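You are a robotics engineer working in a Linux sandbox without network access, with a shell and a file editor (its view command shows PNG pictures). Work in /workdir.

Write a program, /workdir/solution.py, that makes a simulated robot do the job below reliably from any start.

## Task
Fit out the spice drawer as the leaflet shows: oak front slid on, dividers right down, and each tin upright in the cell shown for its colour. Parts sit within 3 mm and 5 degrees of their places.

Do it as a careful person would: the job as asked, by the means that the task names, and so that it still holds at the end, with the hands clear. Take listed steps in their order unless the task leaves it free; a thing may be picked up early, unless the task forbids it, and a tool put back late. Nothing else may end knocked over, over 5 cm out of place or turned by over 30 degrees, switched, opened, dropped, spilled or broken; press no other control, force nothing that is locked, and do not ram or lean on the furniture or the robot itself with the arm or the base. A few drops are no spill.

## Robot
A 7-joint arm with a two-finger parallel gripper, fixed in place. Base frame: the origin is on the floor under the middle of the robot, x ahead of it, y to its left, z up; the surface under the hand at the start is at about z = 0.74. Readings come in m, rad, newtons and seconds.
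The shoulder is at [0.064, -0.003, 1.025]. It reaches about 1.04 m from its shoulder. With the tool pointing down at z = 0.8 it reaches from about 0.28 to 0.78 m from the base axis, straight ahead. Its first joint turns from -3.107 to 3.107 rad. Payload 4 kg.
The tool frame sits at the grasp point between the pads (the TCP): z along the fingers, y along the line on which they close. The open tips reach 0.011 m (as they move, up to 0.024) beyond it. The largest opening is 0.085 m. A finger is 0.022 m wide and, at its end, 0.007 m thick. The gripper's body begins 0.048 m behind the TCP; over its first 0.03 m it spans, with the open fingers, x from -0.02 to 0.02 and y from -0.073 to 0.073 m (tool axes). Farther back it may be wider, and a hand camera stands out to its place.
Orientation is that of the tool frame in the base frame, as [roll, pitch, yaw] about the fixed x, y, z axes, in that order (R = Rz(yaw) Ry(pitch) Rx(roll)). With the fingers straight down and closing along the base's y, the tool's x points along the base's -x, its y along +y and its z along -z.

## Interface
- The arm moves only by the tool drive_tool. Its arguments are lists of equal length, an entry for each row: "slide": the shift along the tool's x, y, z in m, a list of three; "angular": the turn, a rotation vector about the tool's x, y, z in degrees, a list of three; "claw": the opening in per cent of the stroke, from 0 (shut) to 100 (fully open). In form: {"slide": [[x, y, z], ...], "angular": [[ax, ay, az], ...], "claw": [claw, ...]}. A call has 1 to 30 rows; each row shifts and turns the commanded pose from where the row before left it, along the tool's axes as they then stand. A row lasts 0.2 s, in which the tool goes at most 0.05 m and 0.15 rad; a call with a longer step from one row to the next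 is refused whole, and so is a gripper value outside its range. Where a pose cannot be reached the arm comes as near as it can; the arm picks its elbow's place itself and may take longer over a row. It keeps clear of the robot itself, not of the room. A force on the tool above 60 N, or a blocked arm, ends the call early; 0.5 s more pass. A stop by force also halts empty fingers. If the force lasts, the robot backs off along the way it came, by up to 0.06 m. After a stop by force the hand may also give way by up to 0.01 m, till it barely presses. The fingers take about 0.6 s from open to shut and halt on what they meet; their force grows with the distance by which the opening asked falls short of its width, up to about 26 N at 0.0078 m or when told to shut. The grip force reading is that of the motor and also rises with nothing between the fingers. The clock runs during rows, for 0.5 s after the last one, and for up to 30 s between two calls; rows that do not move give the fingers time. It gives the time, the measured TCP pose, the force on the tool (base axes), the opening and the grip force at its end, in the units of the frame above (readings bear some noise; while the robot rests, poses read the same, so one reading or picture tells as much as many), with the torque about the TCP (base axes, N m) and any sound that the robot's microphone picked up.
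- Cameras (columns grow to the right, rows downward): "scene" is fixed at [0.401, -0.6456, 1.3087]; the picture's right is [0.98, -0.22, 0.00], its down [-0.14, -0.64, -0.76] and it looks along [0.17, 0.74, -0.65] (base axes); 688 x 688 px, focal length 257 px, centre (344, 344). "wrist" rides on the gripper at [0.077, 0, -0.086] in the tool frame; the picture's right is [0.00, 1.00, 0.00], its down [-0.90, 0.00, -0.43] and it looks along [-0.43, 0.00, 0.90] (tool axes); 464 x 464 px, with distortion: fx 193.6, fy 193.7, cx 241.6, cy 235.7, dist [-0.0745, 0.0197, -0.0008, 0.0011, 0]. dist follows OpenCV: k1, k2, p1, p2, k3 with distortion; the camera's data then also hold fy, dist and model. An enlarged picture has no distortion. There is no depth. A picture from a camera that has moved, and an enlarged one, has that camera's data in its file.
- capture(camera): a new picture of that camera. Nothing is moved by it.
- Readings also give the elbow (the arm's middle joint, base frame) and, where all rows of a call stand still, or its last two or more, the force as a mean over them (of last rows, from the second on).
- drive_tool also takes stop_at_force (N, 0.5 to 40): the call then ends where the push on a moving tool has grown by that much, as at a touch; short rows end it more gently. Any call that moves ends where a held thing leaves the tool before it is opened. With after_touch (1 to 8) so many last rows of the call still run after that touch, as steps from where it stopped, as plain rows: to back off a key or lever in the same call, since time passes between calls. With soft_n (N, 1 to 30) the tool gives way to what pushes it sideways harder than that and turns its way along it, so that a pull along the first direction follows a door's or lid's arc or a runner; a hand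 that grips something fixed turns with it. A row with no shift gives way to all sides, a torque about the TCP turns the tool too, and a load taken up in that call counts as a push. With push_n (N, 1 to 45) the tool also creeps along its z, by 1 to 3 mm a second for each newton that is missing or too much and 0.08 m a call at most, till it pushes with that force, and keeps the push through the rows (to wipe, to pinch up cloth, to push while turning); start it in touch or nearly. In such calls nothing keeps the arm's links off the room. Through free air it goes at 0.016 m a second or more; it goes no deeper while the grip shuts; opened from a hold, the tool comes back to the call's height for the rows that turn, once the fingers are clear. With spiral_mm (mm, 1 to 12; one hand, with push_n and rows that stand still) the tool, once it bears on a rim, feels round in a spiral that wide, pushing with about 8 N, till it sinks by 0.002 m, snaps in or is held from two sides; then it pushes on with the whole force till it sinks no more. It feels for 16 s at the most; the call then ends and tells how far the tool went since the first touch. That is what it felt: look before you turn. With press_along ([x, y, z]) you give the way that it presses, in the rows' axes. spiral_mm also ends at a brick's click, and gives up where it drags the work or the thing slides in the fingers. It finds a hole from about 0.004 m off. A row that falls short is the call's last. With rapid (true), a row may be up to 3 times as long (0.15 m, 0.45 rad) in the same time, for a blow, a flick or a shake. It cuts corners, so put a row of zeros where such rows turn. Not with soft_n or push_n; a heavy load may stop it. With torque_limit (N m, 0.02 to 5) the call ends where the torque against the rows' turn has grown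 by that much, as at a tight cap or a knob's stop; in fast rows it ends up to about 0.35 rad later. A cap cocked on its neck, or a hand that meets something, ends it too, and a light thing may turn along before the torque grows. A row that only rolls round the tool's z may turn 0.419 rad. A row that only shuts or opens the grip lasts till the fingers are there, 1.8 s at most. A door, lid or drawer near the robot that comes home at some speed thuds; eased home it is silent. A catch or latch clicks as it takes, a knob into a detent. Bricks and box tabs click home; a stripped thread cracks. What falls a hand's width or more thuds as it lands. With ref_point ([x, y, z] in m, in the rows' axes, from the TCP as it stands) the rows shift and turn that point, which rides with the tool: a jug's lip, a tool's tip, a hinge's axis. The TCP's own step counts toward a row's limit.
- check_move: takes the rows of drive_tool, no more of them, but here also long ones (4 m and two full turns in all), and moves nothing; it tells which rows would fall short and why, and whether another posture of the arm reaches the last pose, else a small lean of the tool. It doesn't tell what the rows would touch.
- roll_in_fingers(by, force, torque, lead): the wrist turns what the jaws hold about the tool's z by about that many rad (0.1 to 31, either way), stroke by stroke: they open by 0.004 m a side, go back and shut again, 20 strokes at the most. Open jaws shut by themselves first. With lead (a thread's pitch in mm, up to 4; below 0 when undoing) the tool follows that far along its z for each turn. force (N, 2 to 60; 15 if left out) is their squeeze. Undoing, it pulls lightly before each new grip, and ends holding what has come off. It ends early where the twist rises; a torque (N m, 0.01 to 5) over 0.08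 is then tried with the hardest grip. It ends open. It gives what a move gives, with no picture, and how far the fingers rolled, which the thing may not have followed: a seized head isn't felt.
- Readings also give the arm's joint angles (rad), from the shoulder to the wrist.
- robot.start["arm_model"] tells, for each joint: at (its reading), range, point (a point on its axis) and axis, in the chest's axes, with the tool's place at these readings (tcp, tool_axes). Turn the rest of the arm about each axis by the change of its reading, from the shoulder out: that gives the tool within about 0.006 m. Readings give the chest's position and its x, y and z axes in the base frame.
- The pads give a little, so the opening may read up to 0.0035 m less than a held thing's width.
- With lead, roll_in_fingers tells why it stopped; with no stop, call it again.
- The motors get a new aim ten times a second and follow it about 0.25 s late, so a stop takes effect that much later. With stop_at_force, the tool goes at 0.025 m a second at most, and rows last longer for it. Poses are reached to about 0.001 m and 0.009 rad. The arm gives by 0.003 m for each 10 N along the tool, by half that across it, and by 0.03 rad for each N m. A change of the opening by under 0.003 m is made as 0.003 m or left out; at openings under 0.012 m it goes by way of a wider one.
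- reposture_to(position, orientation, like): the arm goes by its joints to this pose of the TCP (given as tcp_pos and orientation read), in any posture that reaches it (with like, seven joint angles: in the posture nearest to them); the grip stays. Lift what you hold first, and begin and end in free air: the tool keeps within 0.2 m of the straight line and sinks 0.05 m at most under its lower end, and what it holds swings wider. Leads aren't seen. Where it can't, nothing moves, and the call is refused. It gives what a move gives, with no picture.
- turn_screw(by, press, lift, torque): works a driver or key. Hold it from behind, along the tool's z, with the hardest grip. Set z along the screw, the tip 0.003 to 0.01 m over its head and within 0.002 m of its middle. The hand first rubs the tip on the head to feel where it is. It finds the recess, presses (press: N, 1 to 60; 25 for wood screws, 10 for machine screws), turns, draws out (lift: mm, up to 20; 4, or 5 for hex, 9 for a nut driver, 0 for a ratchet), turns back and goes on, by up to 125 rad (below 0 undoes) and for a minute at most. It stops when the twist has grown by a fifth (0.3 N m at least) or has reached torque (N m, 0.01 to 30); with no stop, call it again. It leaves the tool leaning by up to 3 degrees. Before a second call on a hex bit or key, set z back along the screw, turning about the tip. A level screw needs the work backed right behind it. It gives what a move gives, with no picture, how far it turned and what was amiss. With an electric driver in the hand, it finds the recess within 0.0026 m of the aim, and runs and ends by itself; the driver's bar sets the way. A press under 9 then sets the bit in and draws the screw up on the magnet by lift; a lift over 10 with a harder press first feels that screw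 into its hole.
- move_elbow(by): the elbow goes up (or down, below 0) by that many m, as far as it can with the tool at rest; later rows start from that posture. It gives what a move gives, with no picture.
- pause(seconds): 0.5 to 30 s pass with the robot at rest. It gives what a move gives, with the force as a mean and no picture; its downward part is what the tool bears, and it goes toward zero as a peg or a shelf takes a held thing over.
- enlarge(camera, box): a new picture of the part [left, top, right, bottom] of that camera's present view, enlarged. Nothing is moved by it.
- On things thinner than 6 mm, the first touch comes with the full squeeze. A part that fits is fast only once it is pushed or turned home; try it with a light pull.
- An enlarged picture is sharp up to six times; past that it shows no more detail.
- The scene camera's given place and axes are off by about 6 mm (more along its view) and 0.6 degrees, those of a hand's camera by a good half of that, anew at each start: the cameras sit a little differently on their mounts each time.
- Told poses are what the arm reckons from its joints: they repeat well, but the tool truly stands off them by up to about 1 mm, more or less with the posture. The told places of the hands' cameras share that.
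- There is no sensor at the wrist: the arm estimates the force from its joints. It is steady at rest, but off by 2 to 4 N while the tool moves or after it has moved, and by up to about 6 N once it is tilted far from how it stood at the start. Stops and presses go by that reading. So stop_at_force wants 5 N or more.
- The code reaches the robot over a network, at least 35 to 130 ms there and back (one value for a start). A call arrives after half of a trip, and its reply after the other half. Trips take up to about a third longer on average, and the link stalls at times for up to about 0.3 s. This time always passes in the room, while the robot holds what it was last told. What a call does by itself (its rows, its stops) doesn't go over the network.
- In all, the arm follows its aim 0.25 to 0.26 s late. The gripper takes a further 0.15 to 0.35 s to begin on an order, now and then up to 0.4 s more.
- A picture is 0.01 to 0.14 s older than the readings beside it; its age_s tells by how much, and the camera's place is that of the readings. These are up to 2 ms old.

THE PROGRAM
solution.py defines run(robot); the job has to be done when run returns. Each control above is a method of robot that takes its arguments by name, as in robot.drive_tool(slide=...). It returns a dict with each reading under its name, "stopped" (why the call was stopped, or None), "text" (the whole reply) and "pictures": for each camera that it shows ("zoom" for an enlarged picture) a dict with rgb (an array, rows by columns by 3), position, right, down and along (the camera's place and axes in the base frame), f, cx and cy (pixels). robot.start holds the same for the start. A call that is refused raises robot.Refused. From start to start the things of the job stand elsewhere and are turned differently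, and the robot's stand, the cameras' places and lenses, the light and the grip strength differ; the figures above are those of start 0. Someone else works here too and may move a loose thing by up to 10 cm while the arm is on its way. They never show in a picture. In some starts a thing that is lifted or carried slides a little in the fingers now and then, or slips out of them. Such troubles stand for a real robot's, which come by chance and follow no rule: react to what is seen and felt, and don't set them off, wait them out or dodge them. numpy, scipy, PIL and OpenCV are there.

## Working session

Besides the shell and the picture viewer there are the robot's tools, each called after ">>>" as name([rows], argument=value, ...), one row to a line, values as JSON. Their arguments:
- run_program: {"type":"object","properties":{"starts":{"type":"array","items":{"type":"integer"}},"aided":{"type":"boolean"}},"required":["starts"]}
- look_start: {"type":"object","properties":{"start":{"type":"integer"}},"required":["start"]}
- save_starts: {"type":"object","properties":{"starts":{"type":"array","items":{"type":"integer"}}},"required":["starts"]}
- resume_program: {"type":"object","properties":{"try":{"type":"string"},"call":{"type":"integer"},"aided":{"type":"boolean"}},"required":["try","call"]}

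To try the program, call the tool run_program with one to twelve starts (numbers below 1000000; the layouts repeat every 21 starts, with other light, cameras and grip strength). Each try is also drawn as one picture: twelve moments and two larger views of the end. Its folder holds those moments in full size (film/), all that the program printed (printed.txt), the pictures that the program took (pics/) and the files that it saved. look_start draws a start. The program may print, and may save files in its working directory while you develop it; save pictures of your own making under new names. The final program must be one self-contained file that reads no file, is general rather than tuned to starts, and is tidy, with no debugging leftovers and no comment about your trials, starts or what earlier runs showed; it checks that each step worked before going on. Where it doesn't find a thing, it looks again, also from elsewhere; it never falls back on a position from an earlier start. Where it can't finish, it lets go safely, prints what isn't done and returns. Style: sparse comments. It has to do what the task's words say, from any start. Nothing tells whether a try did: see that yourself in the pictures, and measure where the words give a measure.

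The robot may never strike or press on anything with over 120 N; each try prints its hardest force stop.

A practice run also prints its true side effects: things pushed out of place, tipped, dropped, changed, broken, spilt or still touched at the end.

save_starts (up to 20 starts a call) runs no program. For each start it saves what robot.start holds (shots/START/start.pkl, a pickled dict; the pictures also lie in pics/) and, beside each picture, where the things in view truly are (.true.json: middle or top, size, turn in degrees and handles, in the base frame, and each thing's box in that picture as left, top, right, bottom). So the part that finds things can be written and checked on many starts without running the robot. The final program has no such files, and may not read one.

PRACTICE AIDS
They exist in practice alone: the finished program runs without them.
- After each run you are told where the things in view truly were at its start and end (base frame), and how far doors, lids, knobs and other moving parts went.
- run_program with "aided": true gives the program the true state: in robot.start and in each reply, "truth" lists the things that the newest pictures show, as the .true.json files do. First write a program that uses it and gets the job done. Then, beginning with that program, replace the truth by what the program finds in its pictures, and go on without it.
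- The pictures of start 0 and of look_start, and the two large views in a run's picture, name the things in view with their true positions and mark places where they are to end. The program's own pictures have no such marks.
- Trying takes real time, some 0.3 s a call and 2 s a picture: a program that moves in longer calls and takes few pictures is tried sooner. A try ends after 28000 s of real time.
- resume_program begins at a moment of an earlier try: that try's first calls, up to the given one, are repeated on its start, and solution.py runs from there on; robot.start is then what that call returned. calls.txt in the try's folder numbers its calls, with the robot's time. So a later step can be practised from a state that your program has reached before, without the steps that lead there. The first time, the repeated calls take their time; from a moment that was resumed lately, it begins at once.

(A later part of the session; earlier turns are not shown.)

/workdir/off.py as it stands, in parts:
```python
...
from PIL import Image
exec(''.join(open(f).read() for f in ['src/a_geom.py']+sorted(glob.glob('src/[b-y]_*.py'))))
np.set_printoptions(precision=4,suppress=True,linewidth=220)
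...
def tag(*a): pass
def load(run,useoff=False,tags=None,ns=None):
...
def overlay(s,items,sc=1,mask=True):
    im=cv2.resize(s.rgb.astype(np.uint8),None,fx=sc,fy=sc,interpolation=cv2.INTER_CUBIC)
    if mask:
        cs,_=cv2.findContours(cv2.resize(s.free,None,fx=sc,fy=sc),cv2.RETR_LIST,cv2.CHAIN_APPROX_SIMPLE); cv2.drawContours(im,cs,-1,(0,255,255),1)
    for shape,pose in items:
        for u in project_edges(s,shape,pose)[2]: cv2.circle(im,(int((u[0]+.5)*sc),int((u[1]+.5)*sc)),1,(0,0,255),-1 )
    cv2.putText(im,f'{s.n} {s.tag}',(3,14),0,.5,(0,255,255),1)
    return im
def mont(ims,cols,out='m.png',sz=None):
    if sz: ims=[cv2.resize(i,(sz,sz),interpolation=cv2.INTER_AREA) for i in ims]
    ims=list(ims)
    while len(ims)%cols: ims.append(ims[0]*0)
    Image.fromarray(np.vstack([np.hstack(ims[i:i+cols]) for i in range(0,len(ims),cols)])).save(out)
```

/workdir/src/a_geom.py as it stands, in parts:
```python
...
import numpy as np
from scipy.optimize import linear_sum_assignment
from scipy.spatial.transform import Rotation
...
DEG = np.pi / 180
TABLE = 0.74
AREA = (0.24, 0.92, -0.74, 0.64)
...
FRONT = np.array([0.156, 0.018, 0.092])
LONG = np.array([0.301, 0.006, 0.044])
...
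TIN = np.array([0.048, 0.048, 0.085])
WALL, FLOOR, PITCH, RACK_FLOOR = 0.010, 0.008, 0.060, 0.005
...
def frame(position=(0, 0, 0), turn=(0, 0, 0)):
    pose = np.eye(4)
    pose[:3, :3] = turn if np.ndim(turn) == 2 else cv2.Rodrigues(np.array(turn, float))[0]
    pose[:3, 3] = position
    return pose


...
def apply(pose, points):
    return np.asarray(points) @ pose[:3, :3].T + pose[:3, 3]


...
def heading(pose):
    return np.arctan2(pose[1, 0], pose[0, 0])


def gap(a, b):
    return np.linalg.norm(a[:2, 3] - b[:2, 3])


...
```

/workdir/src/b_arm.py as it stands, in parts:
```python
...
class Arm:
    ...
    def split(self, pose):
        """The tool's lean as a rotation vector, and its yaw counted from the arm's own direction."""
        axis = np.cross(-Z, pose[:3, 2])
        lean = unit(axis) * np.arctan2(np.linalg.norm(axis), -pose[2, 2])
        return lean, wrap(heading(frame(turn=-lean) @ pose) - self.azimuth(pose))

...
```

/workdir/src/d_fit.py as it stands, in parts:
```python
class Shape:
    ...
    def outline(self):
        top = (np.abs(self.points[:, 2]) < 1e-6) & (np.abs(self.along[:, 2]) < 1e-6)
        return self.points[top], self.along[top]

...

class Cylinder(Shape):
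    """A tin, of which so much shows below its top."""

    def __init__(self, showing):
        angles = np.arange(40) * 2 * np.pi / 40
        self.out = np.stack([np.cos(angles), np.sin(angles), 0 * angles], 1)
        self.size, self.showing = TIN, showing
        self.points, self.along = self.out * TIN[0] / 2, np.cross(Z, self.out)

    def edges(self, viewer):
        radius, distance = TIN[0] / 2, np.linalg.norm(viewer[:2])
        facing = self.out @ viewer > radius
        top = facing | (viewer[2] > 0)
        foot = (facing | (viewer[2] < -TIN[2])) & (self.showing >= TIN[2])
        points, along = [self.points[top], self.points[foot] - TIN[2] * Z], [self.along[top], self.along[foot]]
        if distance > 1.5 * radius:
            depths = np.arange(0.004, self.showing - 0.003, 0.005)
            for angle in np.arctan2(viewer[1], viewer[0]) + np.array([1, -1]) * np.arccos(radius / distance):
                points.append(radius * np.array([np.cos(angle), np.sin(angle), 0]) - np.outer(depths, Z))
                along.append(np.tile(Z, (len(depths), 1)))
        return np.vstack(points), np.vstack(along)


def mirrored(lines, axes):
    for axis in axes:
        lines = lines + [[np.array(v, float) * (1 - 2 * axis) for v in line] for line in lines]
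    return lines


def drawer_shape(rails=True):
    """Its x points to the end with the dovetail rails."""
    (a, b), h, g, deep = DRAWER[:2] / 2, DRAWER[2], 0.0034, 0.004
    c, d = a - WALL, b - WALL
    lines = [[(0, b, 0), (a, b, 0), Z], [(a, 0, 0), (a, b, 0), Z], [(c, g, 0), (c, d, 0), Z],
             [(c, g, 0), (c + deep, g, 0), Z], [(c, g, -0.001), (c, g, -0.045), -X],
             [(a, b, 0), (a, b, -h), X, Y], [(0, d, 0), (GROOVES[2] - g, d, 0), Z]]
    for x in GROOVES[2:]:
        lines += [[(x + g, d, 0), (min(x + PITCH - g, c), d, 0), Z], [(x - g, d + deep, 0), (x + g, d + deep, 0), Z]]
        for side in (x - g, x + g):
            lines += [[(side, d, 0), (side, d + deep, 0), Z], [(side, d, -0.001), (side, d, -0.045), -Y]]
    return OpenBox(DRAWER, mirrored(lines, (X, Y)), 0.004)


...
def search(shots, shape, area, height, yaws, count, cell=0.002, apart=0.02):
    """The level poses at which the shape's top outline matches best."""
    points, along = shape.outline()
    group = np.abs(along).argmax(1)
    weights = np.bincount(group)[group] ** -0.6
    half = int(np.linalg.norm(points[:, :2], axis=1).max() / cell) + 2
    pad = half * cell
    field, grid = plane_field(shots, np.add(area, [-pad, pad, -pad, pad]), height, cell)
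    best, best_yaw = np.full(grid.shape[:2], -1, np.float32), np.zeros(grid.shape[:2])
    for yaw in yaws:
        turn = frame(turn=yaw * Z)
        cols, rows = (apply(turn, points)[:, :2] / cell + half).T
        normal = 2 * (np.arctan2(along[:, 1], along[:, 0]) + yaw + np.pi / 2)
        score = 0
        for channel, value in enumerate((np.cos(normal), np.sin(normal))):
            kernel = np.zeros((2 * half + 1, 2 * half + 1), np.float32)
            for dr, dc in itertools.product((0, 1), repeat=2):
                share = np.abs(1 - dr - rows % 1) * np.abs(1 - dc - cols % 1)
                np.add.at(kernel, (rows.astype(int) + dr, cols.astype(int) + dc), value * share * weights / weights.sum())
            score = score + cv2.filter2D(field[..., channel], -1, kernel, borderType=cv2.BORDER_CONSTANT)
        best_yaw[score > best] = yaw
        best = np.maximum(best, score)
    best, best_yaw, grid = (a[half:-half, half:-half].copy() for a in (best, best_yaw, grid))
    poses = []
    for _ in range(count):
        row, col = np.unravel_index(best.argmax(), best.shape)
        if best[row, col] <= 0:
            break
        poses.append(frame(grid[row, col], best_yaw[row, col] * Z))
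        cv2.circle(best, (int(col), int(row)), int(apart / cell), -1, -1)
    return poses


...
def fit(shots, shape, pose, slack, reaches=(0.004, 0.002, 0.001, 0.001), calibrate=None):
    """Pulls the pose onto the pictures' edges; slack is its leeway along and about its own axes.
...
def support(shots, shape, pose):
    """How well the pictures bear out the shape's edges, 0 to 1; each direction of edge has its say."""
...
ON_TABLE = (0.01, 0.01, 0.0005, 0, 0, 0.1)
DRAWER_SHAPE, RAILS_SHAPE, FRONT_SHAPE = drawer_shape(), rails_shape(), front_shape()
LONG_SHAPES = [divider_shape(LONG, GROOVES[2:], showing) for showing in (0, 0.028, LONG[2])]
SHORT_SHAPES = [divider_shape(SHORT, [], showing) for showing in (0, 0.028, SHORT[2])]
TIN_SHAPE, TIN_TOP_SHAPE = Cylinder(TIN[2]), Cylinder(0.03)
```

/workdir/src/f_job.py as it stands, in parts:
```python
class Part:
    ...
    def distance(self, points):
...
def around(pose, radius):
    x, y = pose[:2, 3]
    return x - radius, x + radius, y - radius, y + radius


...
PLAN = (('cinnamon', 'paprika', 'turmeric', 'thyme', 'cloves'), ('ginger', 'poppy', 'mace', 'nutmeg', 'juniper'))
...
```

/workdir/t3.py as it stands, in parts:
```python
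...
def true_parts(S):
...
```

```bash
cd /workdir && cp -r src src_bak1 && python3 - <<'E'
import re
s=open('src/a_geom.py').read()
s=s.replace("from scipy.optimize import","from scipy.fft import fft2, ifft2, next_fast_len\nfrom scipy.optimize import")
open('src/a_geom.py','w').write(s)
s=open('src/d_fit.py').read()
a=s.index("    best, best_yaw = np.full"); b=s.index("    poses = []\n    for _ in range(count)")
s=s[:a]+'''    spectrum = fft2(field[..., 0] + 1j * field[..., 1], [next_fast_len(n) for n in grid.shape[:2]])
    grid = grid[half:-half, half:-half]
    best, best_yaw = np.full(grid.shape[:2], -1, np.float32), np.zeros(grid.shape[:2])
    for yaw in yaws:
        cols, rows = (apply(frame(turn=yaw * Z), points)[:, :2] / cell + half).T
        phase = -np.exp(2j * (np.arctan2(along[:, 1], along[:, 0]) + yaw)) * weights / weights.sum()
        kernel = np.zeros(spectrum.shape, np.complex64)
        for dr, dc in itertools.product((0, 1), repeat=2):
            share = np.abs(1 - dr - rows % 1) * np.abs(1 - dc - cols % 1)
            np.add.at(kernel, (rows.astype(int) + dr, cols.astype(int) + dc), phase * share)
        score = ifft2(spectrum * fft2(kernel).conj()).real[:len(best), :best.shape[1]]
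        best_yaw[score > best] = yaw
        best = np.maximum(best, score).astype(np.float32)
'''+s[b:]
s=s.replace("def drawer_shape(rails=True):","def drawer_shape():")
open('src/d_fit.py','w').write(s)
E
cat > t3b.py <<'E'
from off import *
from t3 import true_parts
cv2.setNumThreads(1)
for run in sys.argv[1:]:
    S,eye=load(run,True,ns=range(1,13)); T=true_parts(S); V=S[:8]; t0=time.time()
    known=[Part(nm,FRONT_SHAPE if 'front' in nm else LONG_SHAPES[1] if 'long' in nm else DRAWER_SHAPE,p) for nm,p in T if 'front' in nm or 'long' in nm or 'box' in nm]
    def rep(name,shape,h,yaws,n,key,apart=0.02,area=AREA,V=V):
        c=search(V,shape,area,h,yaws,n,apart=apart); r=[]
        for p in c:
            p=fit(V,shape,p,ON_TABLE); ok=any(key in nm and gap(p,q)<0.006 for nm,q in T)
            near=''.join(k.name[0] for k in known if key not in k.name and k.distance(apply(p,shape.outline()[0])).min()<0.002)
            r.append(('+' if ok else '-')+'%d'%(100*support(V,shape,p))+near)
        print(run[-7:],name,' '.join(r),round(time.time()-t0,1))
    rep('tin',TIN_SHAPE,TABLE+TIN[2],[0],14,'tin',0.035)
    rep('front',FRONT_SHAPE,TABLE+FRONT[2],np.arange(0,360,3)*DEG,5,'front')
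    rep('long',LONG_SHAPES[1],TABLE+RACK_FLOOR+LONG[2],np.arange(0,180,1)*DEG,4,'long')
    L=[p for nm,p in T if 'long' in nm][0]
    rep('short',SHORT_SHAPES[1],TABLE+RACK_FLOOR+LONG[2],np.arange(0,180,2)*DEG,14,'short',area=around(L,0.25))
E
export OMP_NUM_THREADS=1 OPENBLAS_NUM_THREADS=1; (python3 t3b.py runs/014_start{27,28,29,30,31,32} > o1.txt &  python3 t3b.py runs/014_start{33,34,35,36,37,38} > o2.txt; wait); sort -k2,2 -s o1.txt o2.txt
```

```text
start27 front +63 -23 -19 -21 -20 3.3
start28 front +63 -15 -19 -19 -12 4.3
start29 front +64 -22 -24 -26 -25 3.1
start30 front +51 -26 -21 -18 -20 3.2
start31 front +61 -12 -9 -19 -10 3.0
start32 front +58 -11 -8 -9 -20 3.1
start33 front +63 -13 -22 -20 -9 3.2
start34 front +59 -13 -16 -10 -22 2.8
start35 front +47 -22 -15 -8 -19 4.7
start36 front +69 -17 -22 -16 -20 2.9
start37 front +67 -23 -20 -21 -10 2.9
start38 front +47 -20 -21 -12 -22 3.2
start27 long +52 -37o -33 -29o 7.1
start28 long +56 -36 -33 -30 8.1
start29 long +58 -40 -43 -30 6.4
start30 long +47 -34 -36 -30 6.5
start31 long +53 -33 -32 -26 6.6
start32 long +54 -35 -38 -25o 6.5
start33 long +56 -35 -36 -27 6.5
start34 long +41 -28 -30 -25o 6.6
start35 long +45 -33 -33 -25 9.6
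start36 long +54 -37o -37 -29o 6.1
start37 long +53 -36 -35 -29 6.1
start38 long +40 -25 -31 -26 6.7
start27 short +67 +68 +65 +66 -38l -48l -47l -42l -30 -48 -19 -50 -25 -42 8.4
start28 short +67 +71 +74 +71 -43l -48l -50l -50l -47 -42 -24 -27 -45 -20 8.9
start29 short +75 +73 +75 +72 -46l -48l -49l -43l -42 -51 -35 -53 -35 -32 7.3
start30 short +53 +62 +57 +64 -43l -34l -38l -28l -30 -47 -25 -36 -24 -21 7.4
start31 short +62 +62 +61 +55 -44l -41l -41l -46l -34 -43 -23 -44 -20 -39 7.4
start32 short +69 +66 +61 +61 -44l -44l -43l -52 -45l -42 -29 -45 -36 -20 7.3
start33 short +74 +72 +63 +71 -44l -52l -39l -46l -45 -40 -39 -31 -24 -22 7.3
start34 short +52 +49 +49 +51 -39l -34l -33l -38l -23 -34 -28 -24 -20 -40 7.4
start35 short +69 +65 +60 +61 -32l -36l -34l -31 -35l -44 -41 -25 -30 -27 10.4
start36 short +75 +71 +67 +68 -47l -43l -41l -42l -24 -42 -49 -28 -23 -41 7.0
start37 short +74 +66 +67 +73 -38l -45l -41l -41l -50 -43 -41 -54 -34 -21 7.0
start38 short +57 +45 +47 +42 -34l -29l -34l -28l -33 -23 -29 -24 -28 -19 7.5
start27 tin +70 +59 +74 +48 +53 +64 +62 +48 +40 +51 -25 -11 -8 -12 1.1
start28 tin +69 +68 +73 +53 +55 +63 +52 +54 +48 +42 -25 -14 -16 -9 1.4
start29 tin +64 +53 +65 +73 +53 +46 +48 +50 +47 +62 -27 -18 -11 -12 1.1
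start30 tin +62 +59 +64 +50 +47 +57 +64 +49 +42 +47 -24 -9 -18 -10 1.0
start31 tin +72 +74 +56 +61 +46 +64 +39 +48 +41 +43 -22 -9 -12 -10 1.0
start32 tin +62 +61 +48 +43 +48 +44 +40 +47 +59 +56 -20 -10 -18 -14 1.0
start33 tin +67 +66 +74 +53 +66 +57 +52 +49 +43 +53 -24 -21 -11 -14 1.1
start34 tin +60 +63 +46 +58 +59 +45 +49 +37 +39 +40 -22 -20 -14 -10 0.9
start35 tin +66 +49 +52 +62 +40 +53 +41 +45 +27 +39 -8 -23 -12 -9 1.4
start36 tin +49 +66 +64 +64 +63 +54 +44 +56 +50 +50 -12 -16 -10 -15 0.9
start37 tin +76 +66 +52 +59 +78 +64 +53 +56 +47 +47 -15 -14 -9 -12 1.0
start38 tin +63 +57 +40 +51 +65 +42 +47 +39 +54 -26 +35 -10 -12 -17 1.2
```

```bash
cd /workdir && cat > t8.py <<'E'
from off import *
names=[n for r in PLAN for n in r]
def tp(s,name):
    t=[t for t in s.rec['truth'] if t['name'].startswith(name)]
    if not t: return None
    t=t[0]; return frame([t['centre'][0],t['centre'][1],t['centre'][2]+0.0425])
ims=[]
for run in sorted(glob.glob('runs/013*')):
    S,eye=load(run,True,tags=['pre ','held ','after '])
    for kind,slack in (('pre',ON_TABLE),('pre',(0.01,0.01,0.005,0,0,0)),('held',(0.005,0.0005,0.0003,0.002,0.002,0.005)),('held',(0.005,0.005,0.005,0.002,0.002,0.005))):
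        E=[]
        for s in S:
            k,name=s.tag.split()
            if k!=kind or name not in names: continue
            p=tp(s,name)
            if p is None: continue
            q=fit([s],TIN_SHAPE,p,slack)
            E.append(s.tool[:3,:3].T@(q[:3,3]-p[:3,3])*1e3)
            if name=='thyme' and slack[2]<0.001 and len(ims)<6: ims.append(overlay(s,[(TIN_SHAPE,q)],1))
        if E: print(run[-6:],kind,slack[2],len(E),np.mean(E,0).round(2),np.std(E,0).round(2),(eye.offset[:3,3]*1e3).round(1))
mont(ims,3)
E
python3 t8.py
```

```text
start0 pre 0.0005 10 [-0.76  0.32  0.05] [0.42 0.26 0.02] [-1.8 -1.5 -0.6]
start0 pre 0.005 10 [-1.27  0.38  1.26] [0.37 0.3  0.63] [-1.8 -1.5 -0.6]
start0 held 0.0003 10 [-0.37  0.1   0.02] [0.31 0.29 0.05] [-1.8 -1.5 -0.6]
start0 held 0.005 10 [-1.29  0.14  0.77] [0.31 0.27 0.45] [-1.8 -1.5 -0.6]
start1 pre 0.0005 10 [-0.27 -0.37  0.09] [0.61 0.46 0.11] [2.5 3.1 0.8]
start1 pre 0.005 10 [-0.81 -0.32  2.48] [0.56 0.41 0.34] [2.5 3.1 0.8]
start1 held 0.0003 10 [-0.07 -0.17  0.  ] [0.26 0.21 0.02] [2.5 3.1 0.8]
start1 held 0.005 10 [-0.94 -0.37  2.46] [0.37 0.32 0.58] [2.5 3.1 0.8]
start2 pre 0.0005 11 [-0.96 -0.35  0.05] [0.61 0.47 0.04] [-4.5 -0.4 -2.4]
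start2 pre 0.005 11 [-1.73 -0.43  2.61] [0.57 0.69 0.62] [-4.5 -0.4 -2.4]
start2 held 0.0003 10 [-0.42  0.06 -0.01] [0.32 0.42 0.04] [-4.5 -0.4 -2.4]
start2 held 0.005 10 [-1.66  0.01  2.48] [0.41 0.32 0.31] [-4.5 -0.4 -2.4]
start3 pre 0.0005 10 [-0.56  0.53  0.11] [0.52 0.35 0.03] [-0.4  1.9  3.2]
start3 pre 0.005 10 [-1.4   0.65  1.68] [0.47 0.4  0.44] [-0.4  1.9  3.2]
start3 held 0.0003 10 [-0.57  0.31  0.  ] [0.33 0.47 0.02] [-0.4  1.9  3.2]
start3 held 0.005 10 [-1.59  0.49  1.36] [0.6  0.33 0.27] [-0.4  1.9  3.2]
start4 pre 0.0005 11 [ 0.   -0.24  0.03] [0.56 0.53 0.02] [ 2.8  1.9 -7.3]
start4 pre 0.005 11 [-0.64 -0.3   3.31] [0.52 0.47 0.58] [ 2.8  1.9 -7.3]
start4 held 0.0003 10 [ 0.06 -0.3  -0.01] [0.23 0.32 0.02] [ 2.8  1.9 -7.3]
start4 held 0.005 10 [-1.02 -0.58  2.64] [0.38 0.53 0.95] [ 2.8  1.9 -7.3]
start5 pre 0.0005 10 [-0.74 -0.53  0.04] [0.36 0.34 0.03] [1.8 1.1 1.7]
start5 pre 0.005 10 [-1.22 -0.61  2.35] [0.35 0.32 0.45] [1.8 1.1 1.7]
start5 held 0.0003 10 [ 0.12 -0.31  0.01] [0.38 0.27 0.02] [1.8 1.1 1.7]
start5 held 0.005 10 [-1.51 -0.82  2.22] [0.22 0.51 0.4 ] [1.8 1.1 1.7]
```

View /workdir/m.png

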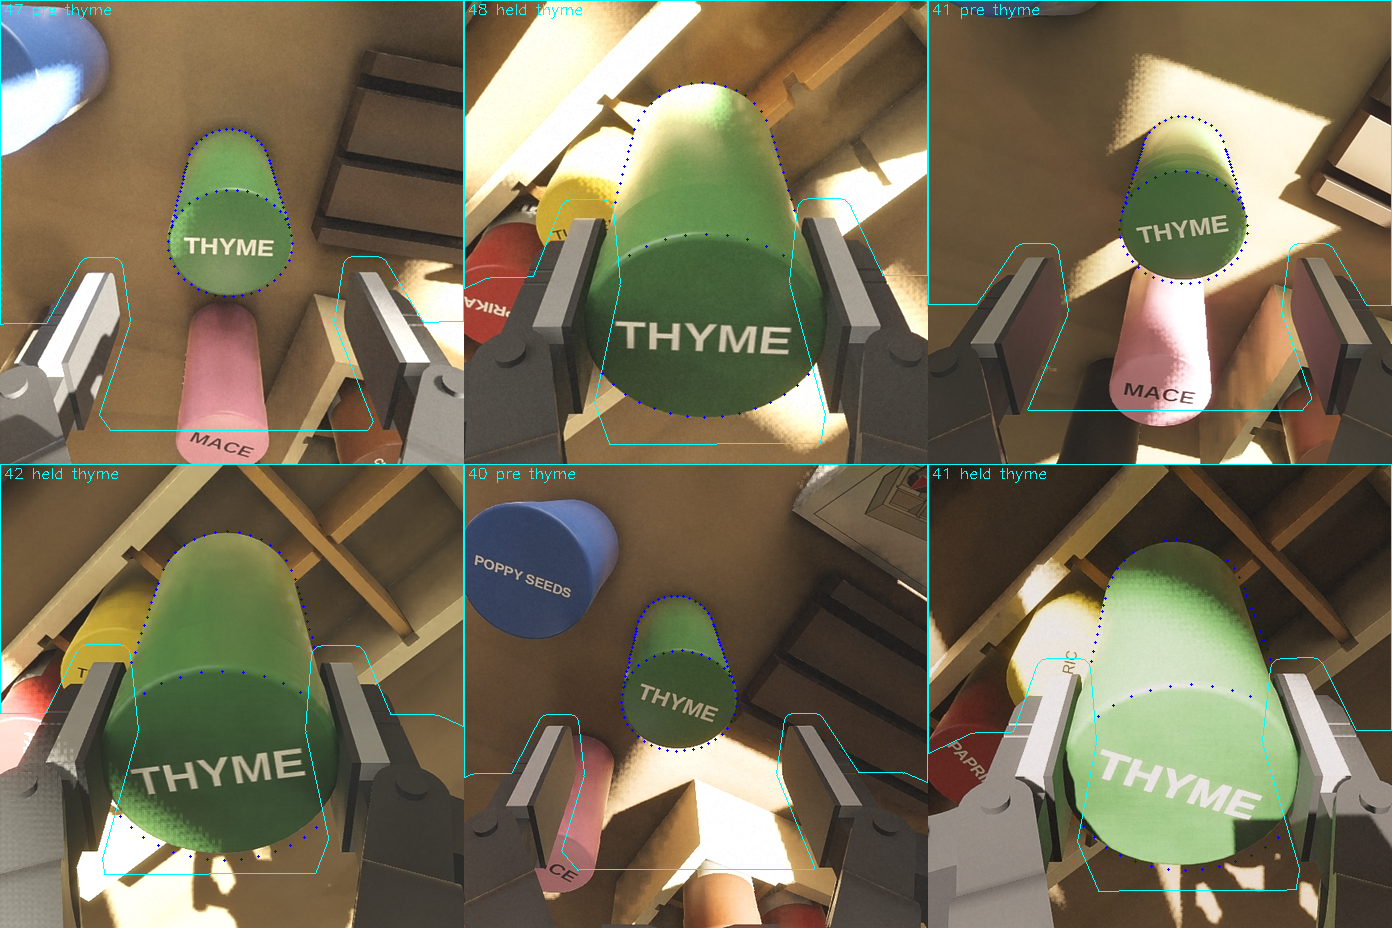

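```bash
cd /workdir && python3 - <<'E'
s=open('src/d_fit.py').read()
a=s.index("class Cylinder(Shape)"); b=s.index("def mirrored")
s=s[:a]+'''class Cylinder(Shape):
    """A tin with rounded rims, of which so much shows below its top."""

    def __init__(self, showing, rounding=0.0007):
        angles = np.arange(40) * 2 * np.pi / 40
        self.out = np.stack([np.cos(angles), np.sin(angles), 0 * angles], 1)
        self.size, self.showing = TIN, showing
        self.points, self.along = self.out * TIN[0] / 2, np.cross(Z, self.out)
        self.rims = [self.out * (TIN[0] / 2 - rounding) - depth * Z for depth in (rounding, TIN[2] - rounding)]

    def edges(self, viewer):
        radius, distance = TIN[0] / 2, np.linalg.norm(viewer[:2])
        facing = self.out @ viewer > radius
        top = facing | (viewer[2] > 0)
        foot = (facing | (viewer[2] < -TIN[2])) & (self.showing >= TIN[2])
        points, along = [self.rims[0][top], self.rims[1][foot]], [self.along[top], self.along[foot]]
        if distance > 1.5 * radius:
            depths = np.arange(0.004, self.showing - 0.003, 0.005)
            for angle in np.arctan2(viewer[1], viewer[0]) + np.array([1, -1]) * np.arccos(radius / distance):
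                points.append(radius * np.array([np.cos(angle), np.sin(angle), 0]) - np.outer(depths, Z))
                along.append(np.tile(Z, (len(depths), 1)))
        return np.vstack(points), np.vstack(along)


'''+s[b:]
open('src/d_fit.py','w').write(s)
E
cat > t8.py <<'E'
from off import *
names=[n for r in PLAN for n in r]
def tp(s,name):
    t=[t for t in s.rec['truth'] if t['name'].startswith(name)]
    if not t: return None
    t=t[0]; return frame([t['centre'][0],t['centre'][1],t['centre'][2]+0.0425])
R=[load(run,True,tags=['pre ','held ','after '])[0] for run in sorted(glob.glob('runs/013*'))]
for rnd in (0,0.0003,0.0005,0.0007,0.001):
  sh=Cylinder(TIN[2],rnd)
  for kind,slack in (('pre',ON_TABLE),('held',(0.005,0.0005,0.0003,0.002,0.002,0.005)),('held',(0.005,0.0005,0.003,0.002,0.002,0.005))):
    M=[];A=[];su=[]
    for S in R:
        E=[]
        for s in S:
            k,name=s.tag.split()
            if k!=kind or name not in names: continue
            p=tp(s,name)
            if p is None: continue
            p=frame(p[:3,3],heading(s.tool)*Z)
            q=fit([s],sh,p,slack); su.append(support([s],sh,q))
            E.append(s.tool[:3,:3].T@(q[:3,3]-p[:3,3])*1e3)
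        M.append(np.mean(E,0)); A+=E
    M=np.array(M)
    print(rnd,kind,slack[2],'x',M[:,0].round(1),'z',M[:,2].round(1),np.std(A,0).round(2),np.mean(su).round(2),np.min(su).round(2))
E
python3 t8.py; grep -A3 -h '== held' runs/013_start4/log.txt | grep '^hold'
```

```text
0 pre 0.0005 x [-0.7 -0.2 -1.  -0.6 -0.  -0.7] z [0.1 0.1 0.  0.1 0.  0. ] [0.61 0.57 0.06] 0.55 0.32
0 held 0.0003 x [-1.  -0.2 -1.  -0.9 -0.1 -0.2] z [0. 0. 0. 0. 0. 0.] [0.6  0.2  0.04] 0.48 0.27
0 held 0.003 x [-1.3 -0.6 -1.4 -1.4 -0.2 -0.9] z [0.7 1.8 1.8 1.1 0.9 1.4] [0.72 0.24 0.92] 0.59 0.26
0.0003 pre 0.0005 x [-0.8  0.2 -0.8 -0.8  0.3 -0.4] z [-0.   0.1  0.1  0.   0.1  0.1] [0.66 0.59 0.07] 0.61 0.36
0.0003 held 0.0003 x [-0.9  0.3 -0.5 -0.8  0.5 -0.2] z [-0.  0.  0.  0.  0.  0.] [0.72 0.18 0.04] 0.52 0.28
0.0003 held 0.003 x [-0.7 -0.2 -1.  -0.9 -0.1 -0.5] z [-0.2  1.3  1.4  0.2  1.4  0.7] [0.59 0.26 0.78] 0.62 0.3
0.0005 pre 0.0005 x [-0.9  0.  -0.6 -1.   0.6 -0.2] z [-0.1  0.1  0.  -0.   0.1 -0. ] [0.68 0.59 0.08] 0.62 0.39
0.0005 held 0.0003 x [-0.9  0.5 -0.2 -0.9  0.7 -0.1] z [-0.1  0.1  0.  -0.   0.   0. ] [0.79 0.18 0.06] 0.55 0.26
0.0005 held 0.003 x [-0.2  0.2 -0.5 -0.6  0.3 -0.1] z [-0.9  0.7  0.6 -0.3  0.9  0.1] [0.56 0.22 0.74] 0.6 0.32
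0.0007 pre 0.0005 x [-0.8 -0.2 -0.6 -1.2  0.7 -0.3] z [-0.1  0.  -0.  -0.   0.  -0. ] [0.71 0.54 0.06] 0.59 0.38
0.0007 held 0.0003 x [-0.4  0.5 -0.1 -1.1  0.8 -0. ] z [-0.  0. -0. -0.  0. -0.] [0.77 0.16 0.06] 0.53 0.29
0.0007 held 0.003 x [ 0.   0.6 -0.1 -0.3  0.7  0.2] z [-1.4  0.  -0.1 -0.9  0.3 -0.4] [0.61 0.17 0.69] 0.57 0.33
0.001 pre 0.0005 x [-0.5 -0.5 -0.4 -0.9  0.6 -0.2] z [-0. -0. -0. -0. -0. -0.] [0.71 0.48 0.04] 0.5 0.38
0.001 held 0.0003 x [-0.   0.1 -0.4 -0.7  0.7 -0. ] z [-0.  0. -0. -0. -0. -0.] [0.68 0.14 0.03] 0.43 0.24
0.001 held 0.003 x [0.2 0.4 0.3 0.1 1.2 0.6] z [-1.6 -0.3 -0.8 -1.7 -0.6 -1. ] [0.69 0.12 0.66] 0.49 0.32
hold [-2.929 -0.225 -0.025] [-0.002  0.008 -0.074] 0.56
hold [-0.124 -0.253 -0.001] [-0.     0.001 -0.098] 0.49
hold [ 0.161 -0.414 -0.003] [-0.     0.    -0.099] 0.43
hold [ 0.018 -0.413 -0.003] [-0.     0.    -0.101] 0.29
hold [ 0.417 -0.388 -0.003] [-0.     0.    -0.096] 0.62
hold [-0.629 -0.414 -0.002] [-0.     0.    -0.099] 0.64
hold [-1.33  -0.216 -0.006] [-0.011  0.007 -0.   ] 0.42
hold [-1.682 -0.244 -0.006] [-0.018  0.006 -0.   ] 0.52
hold [-1.458 -0.198 -0.01 ] [-0.009  0.004 -0.   ] 0.49
hold [-1.081 -0.29  -0.011] [-0.014  0.004 -0.   ] 0.5
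hold [-1.034 -0.115 -0.013] [-0.004  0.009 -0.   ] 0.4
hold [-1.35   0.136 -0.019] [0.01  0.006 0.   ] 0.34
hold [-1.102 -0.364 -0.001] [-0.023  0.002 -0.   ] 0.51
hold [-1.075 -0.383 -0.   ] [-0.022  0.001 -0.   ] 0.41
hold [-1.041 -0.24  -0.015] [-0.012  0.001 -0.   ] 0.47
hold [ 0.028 -0.222 -0.009] [-0.013  0.006  0.   ] 0.43
```

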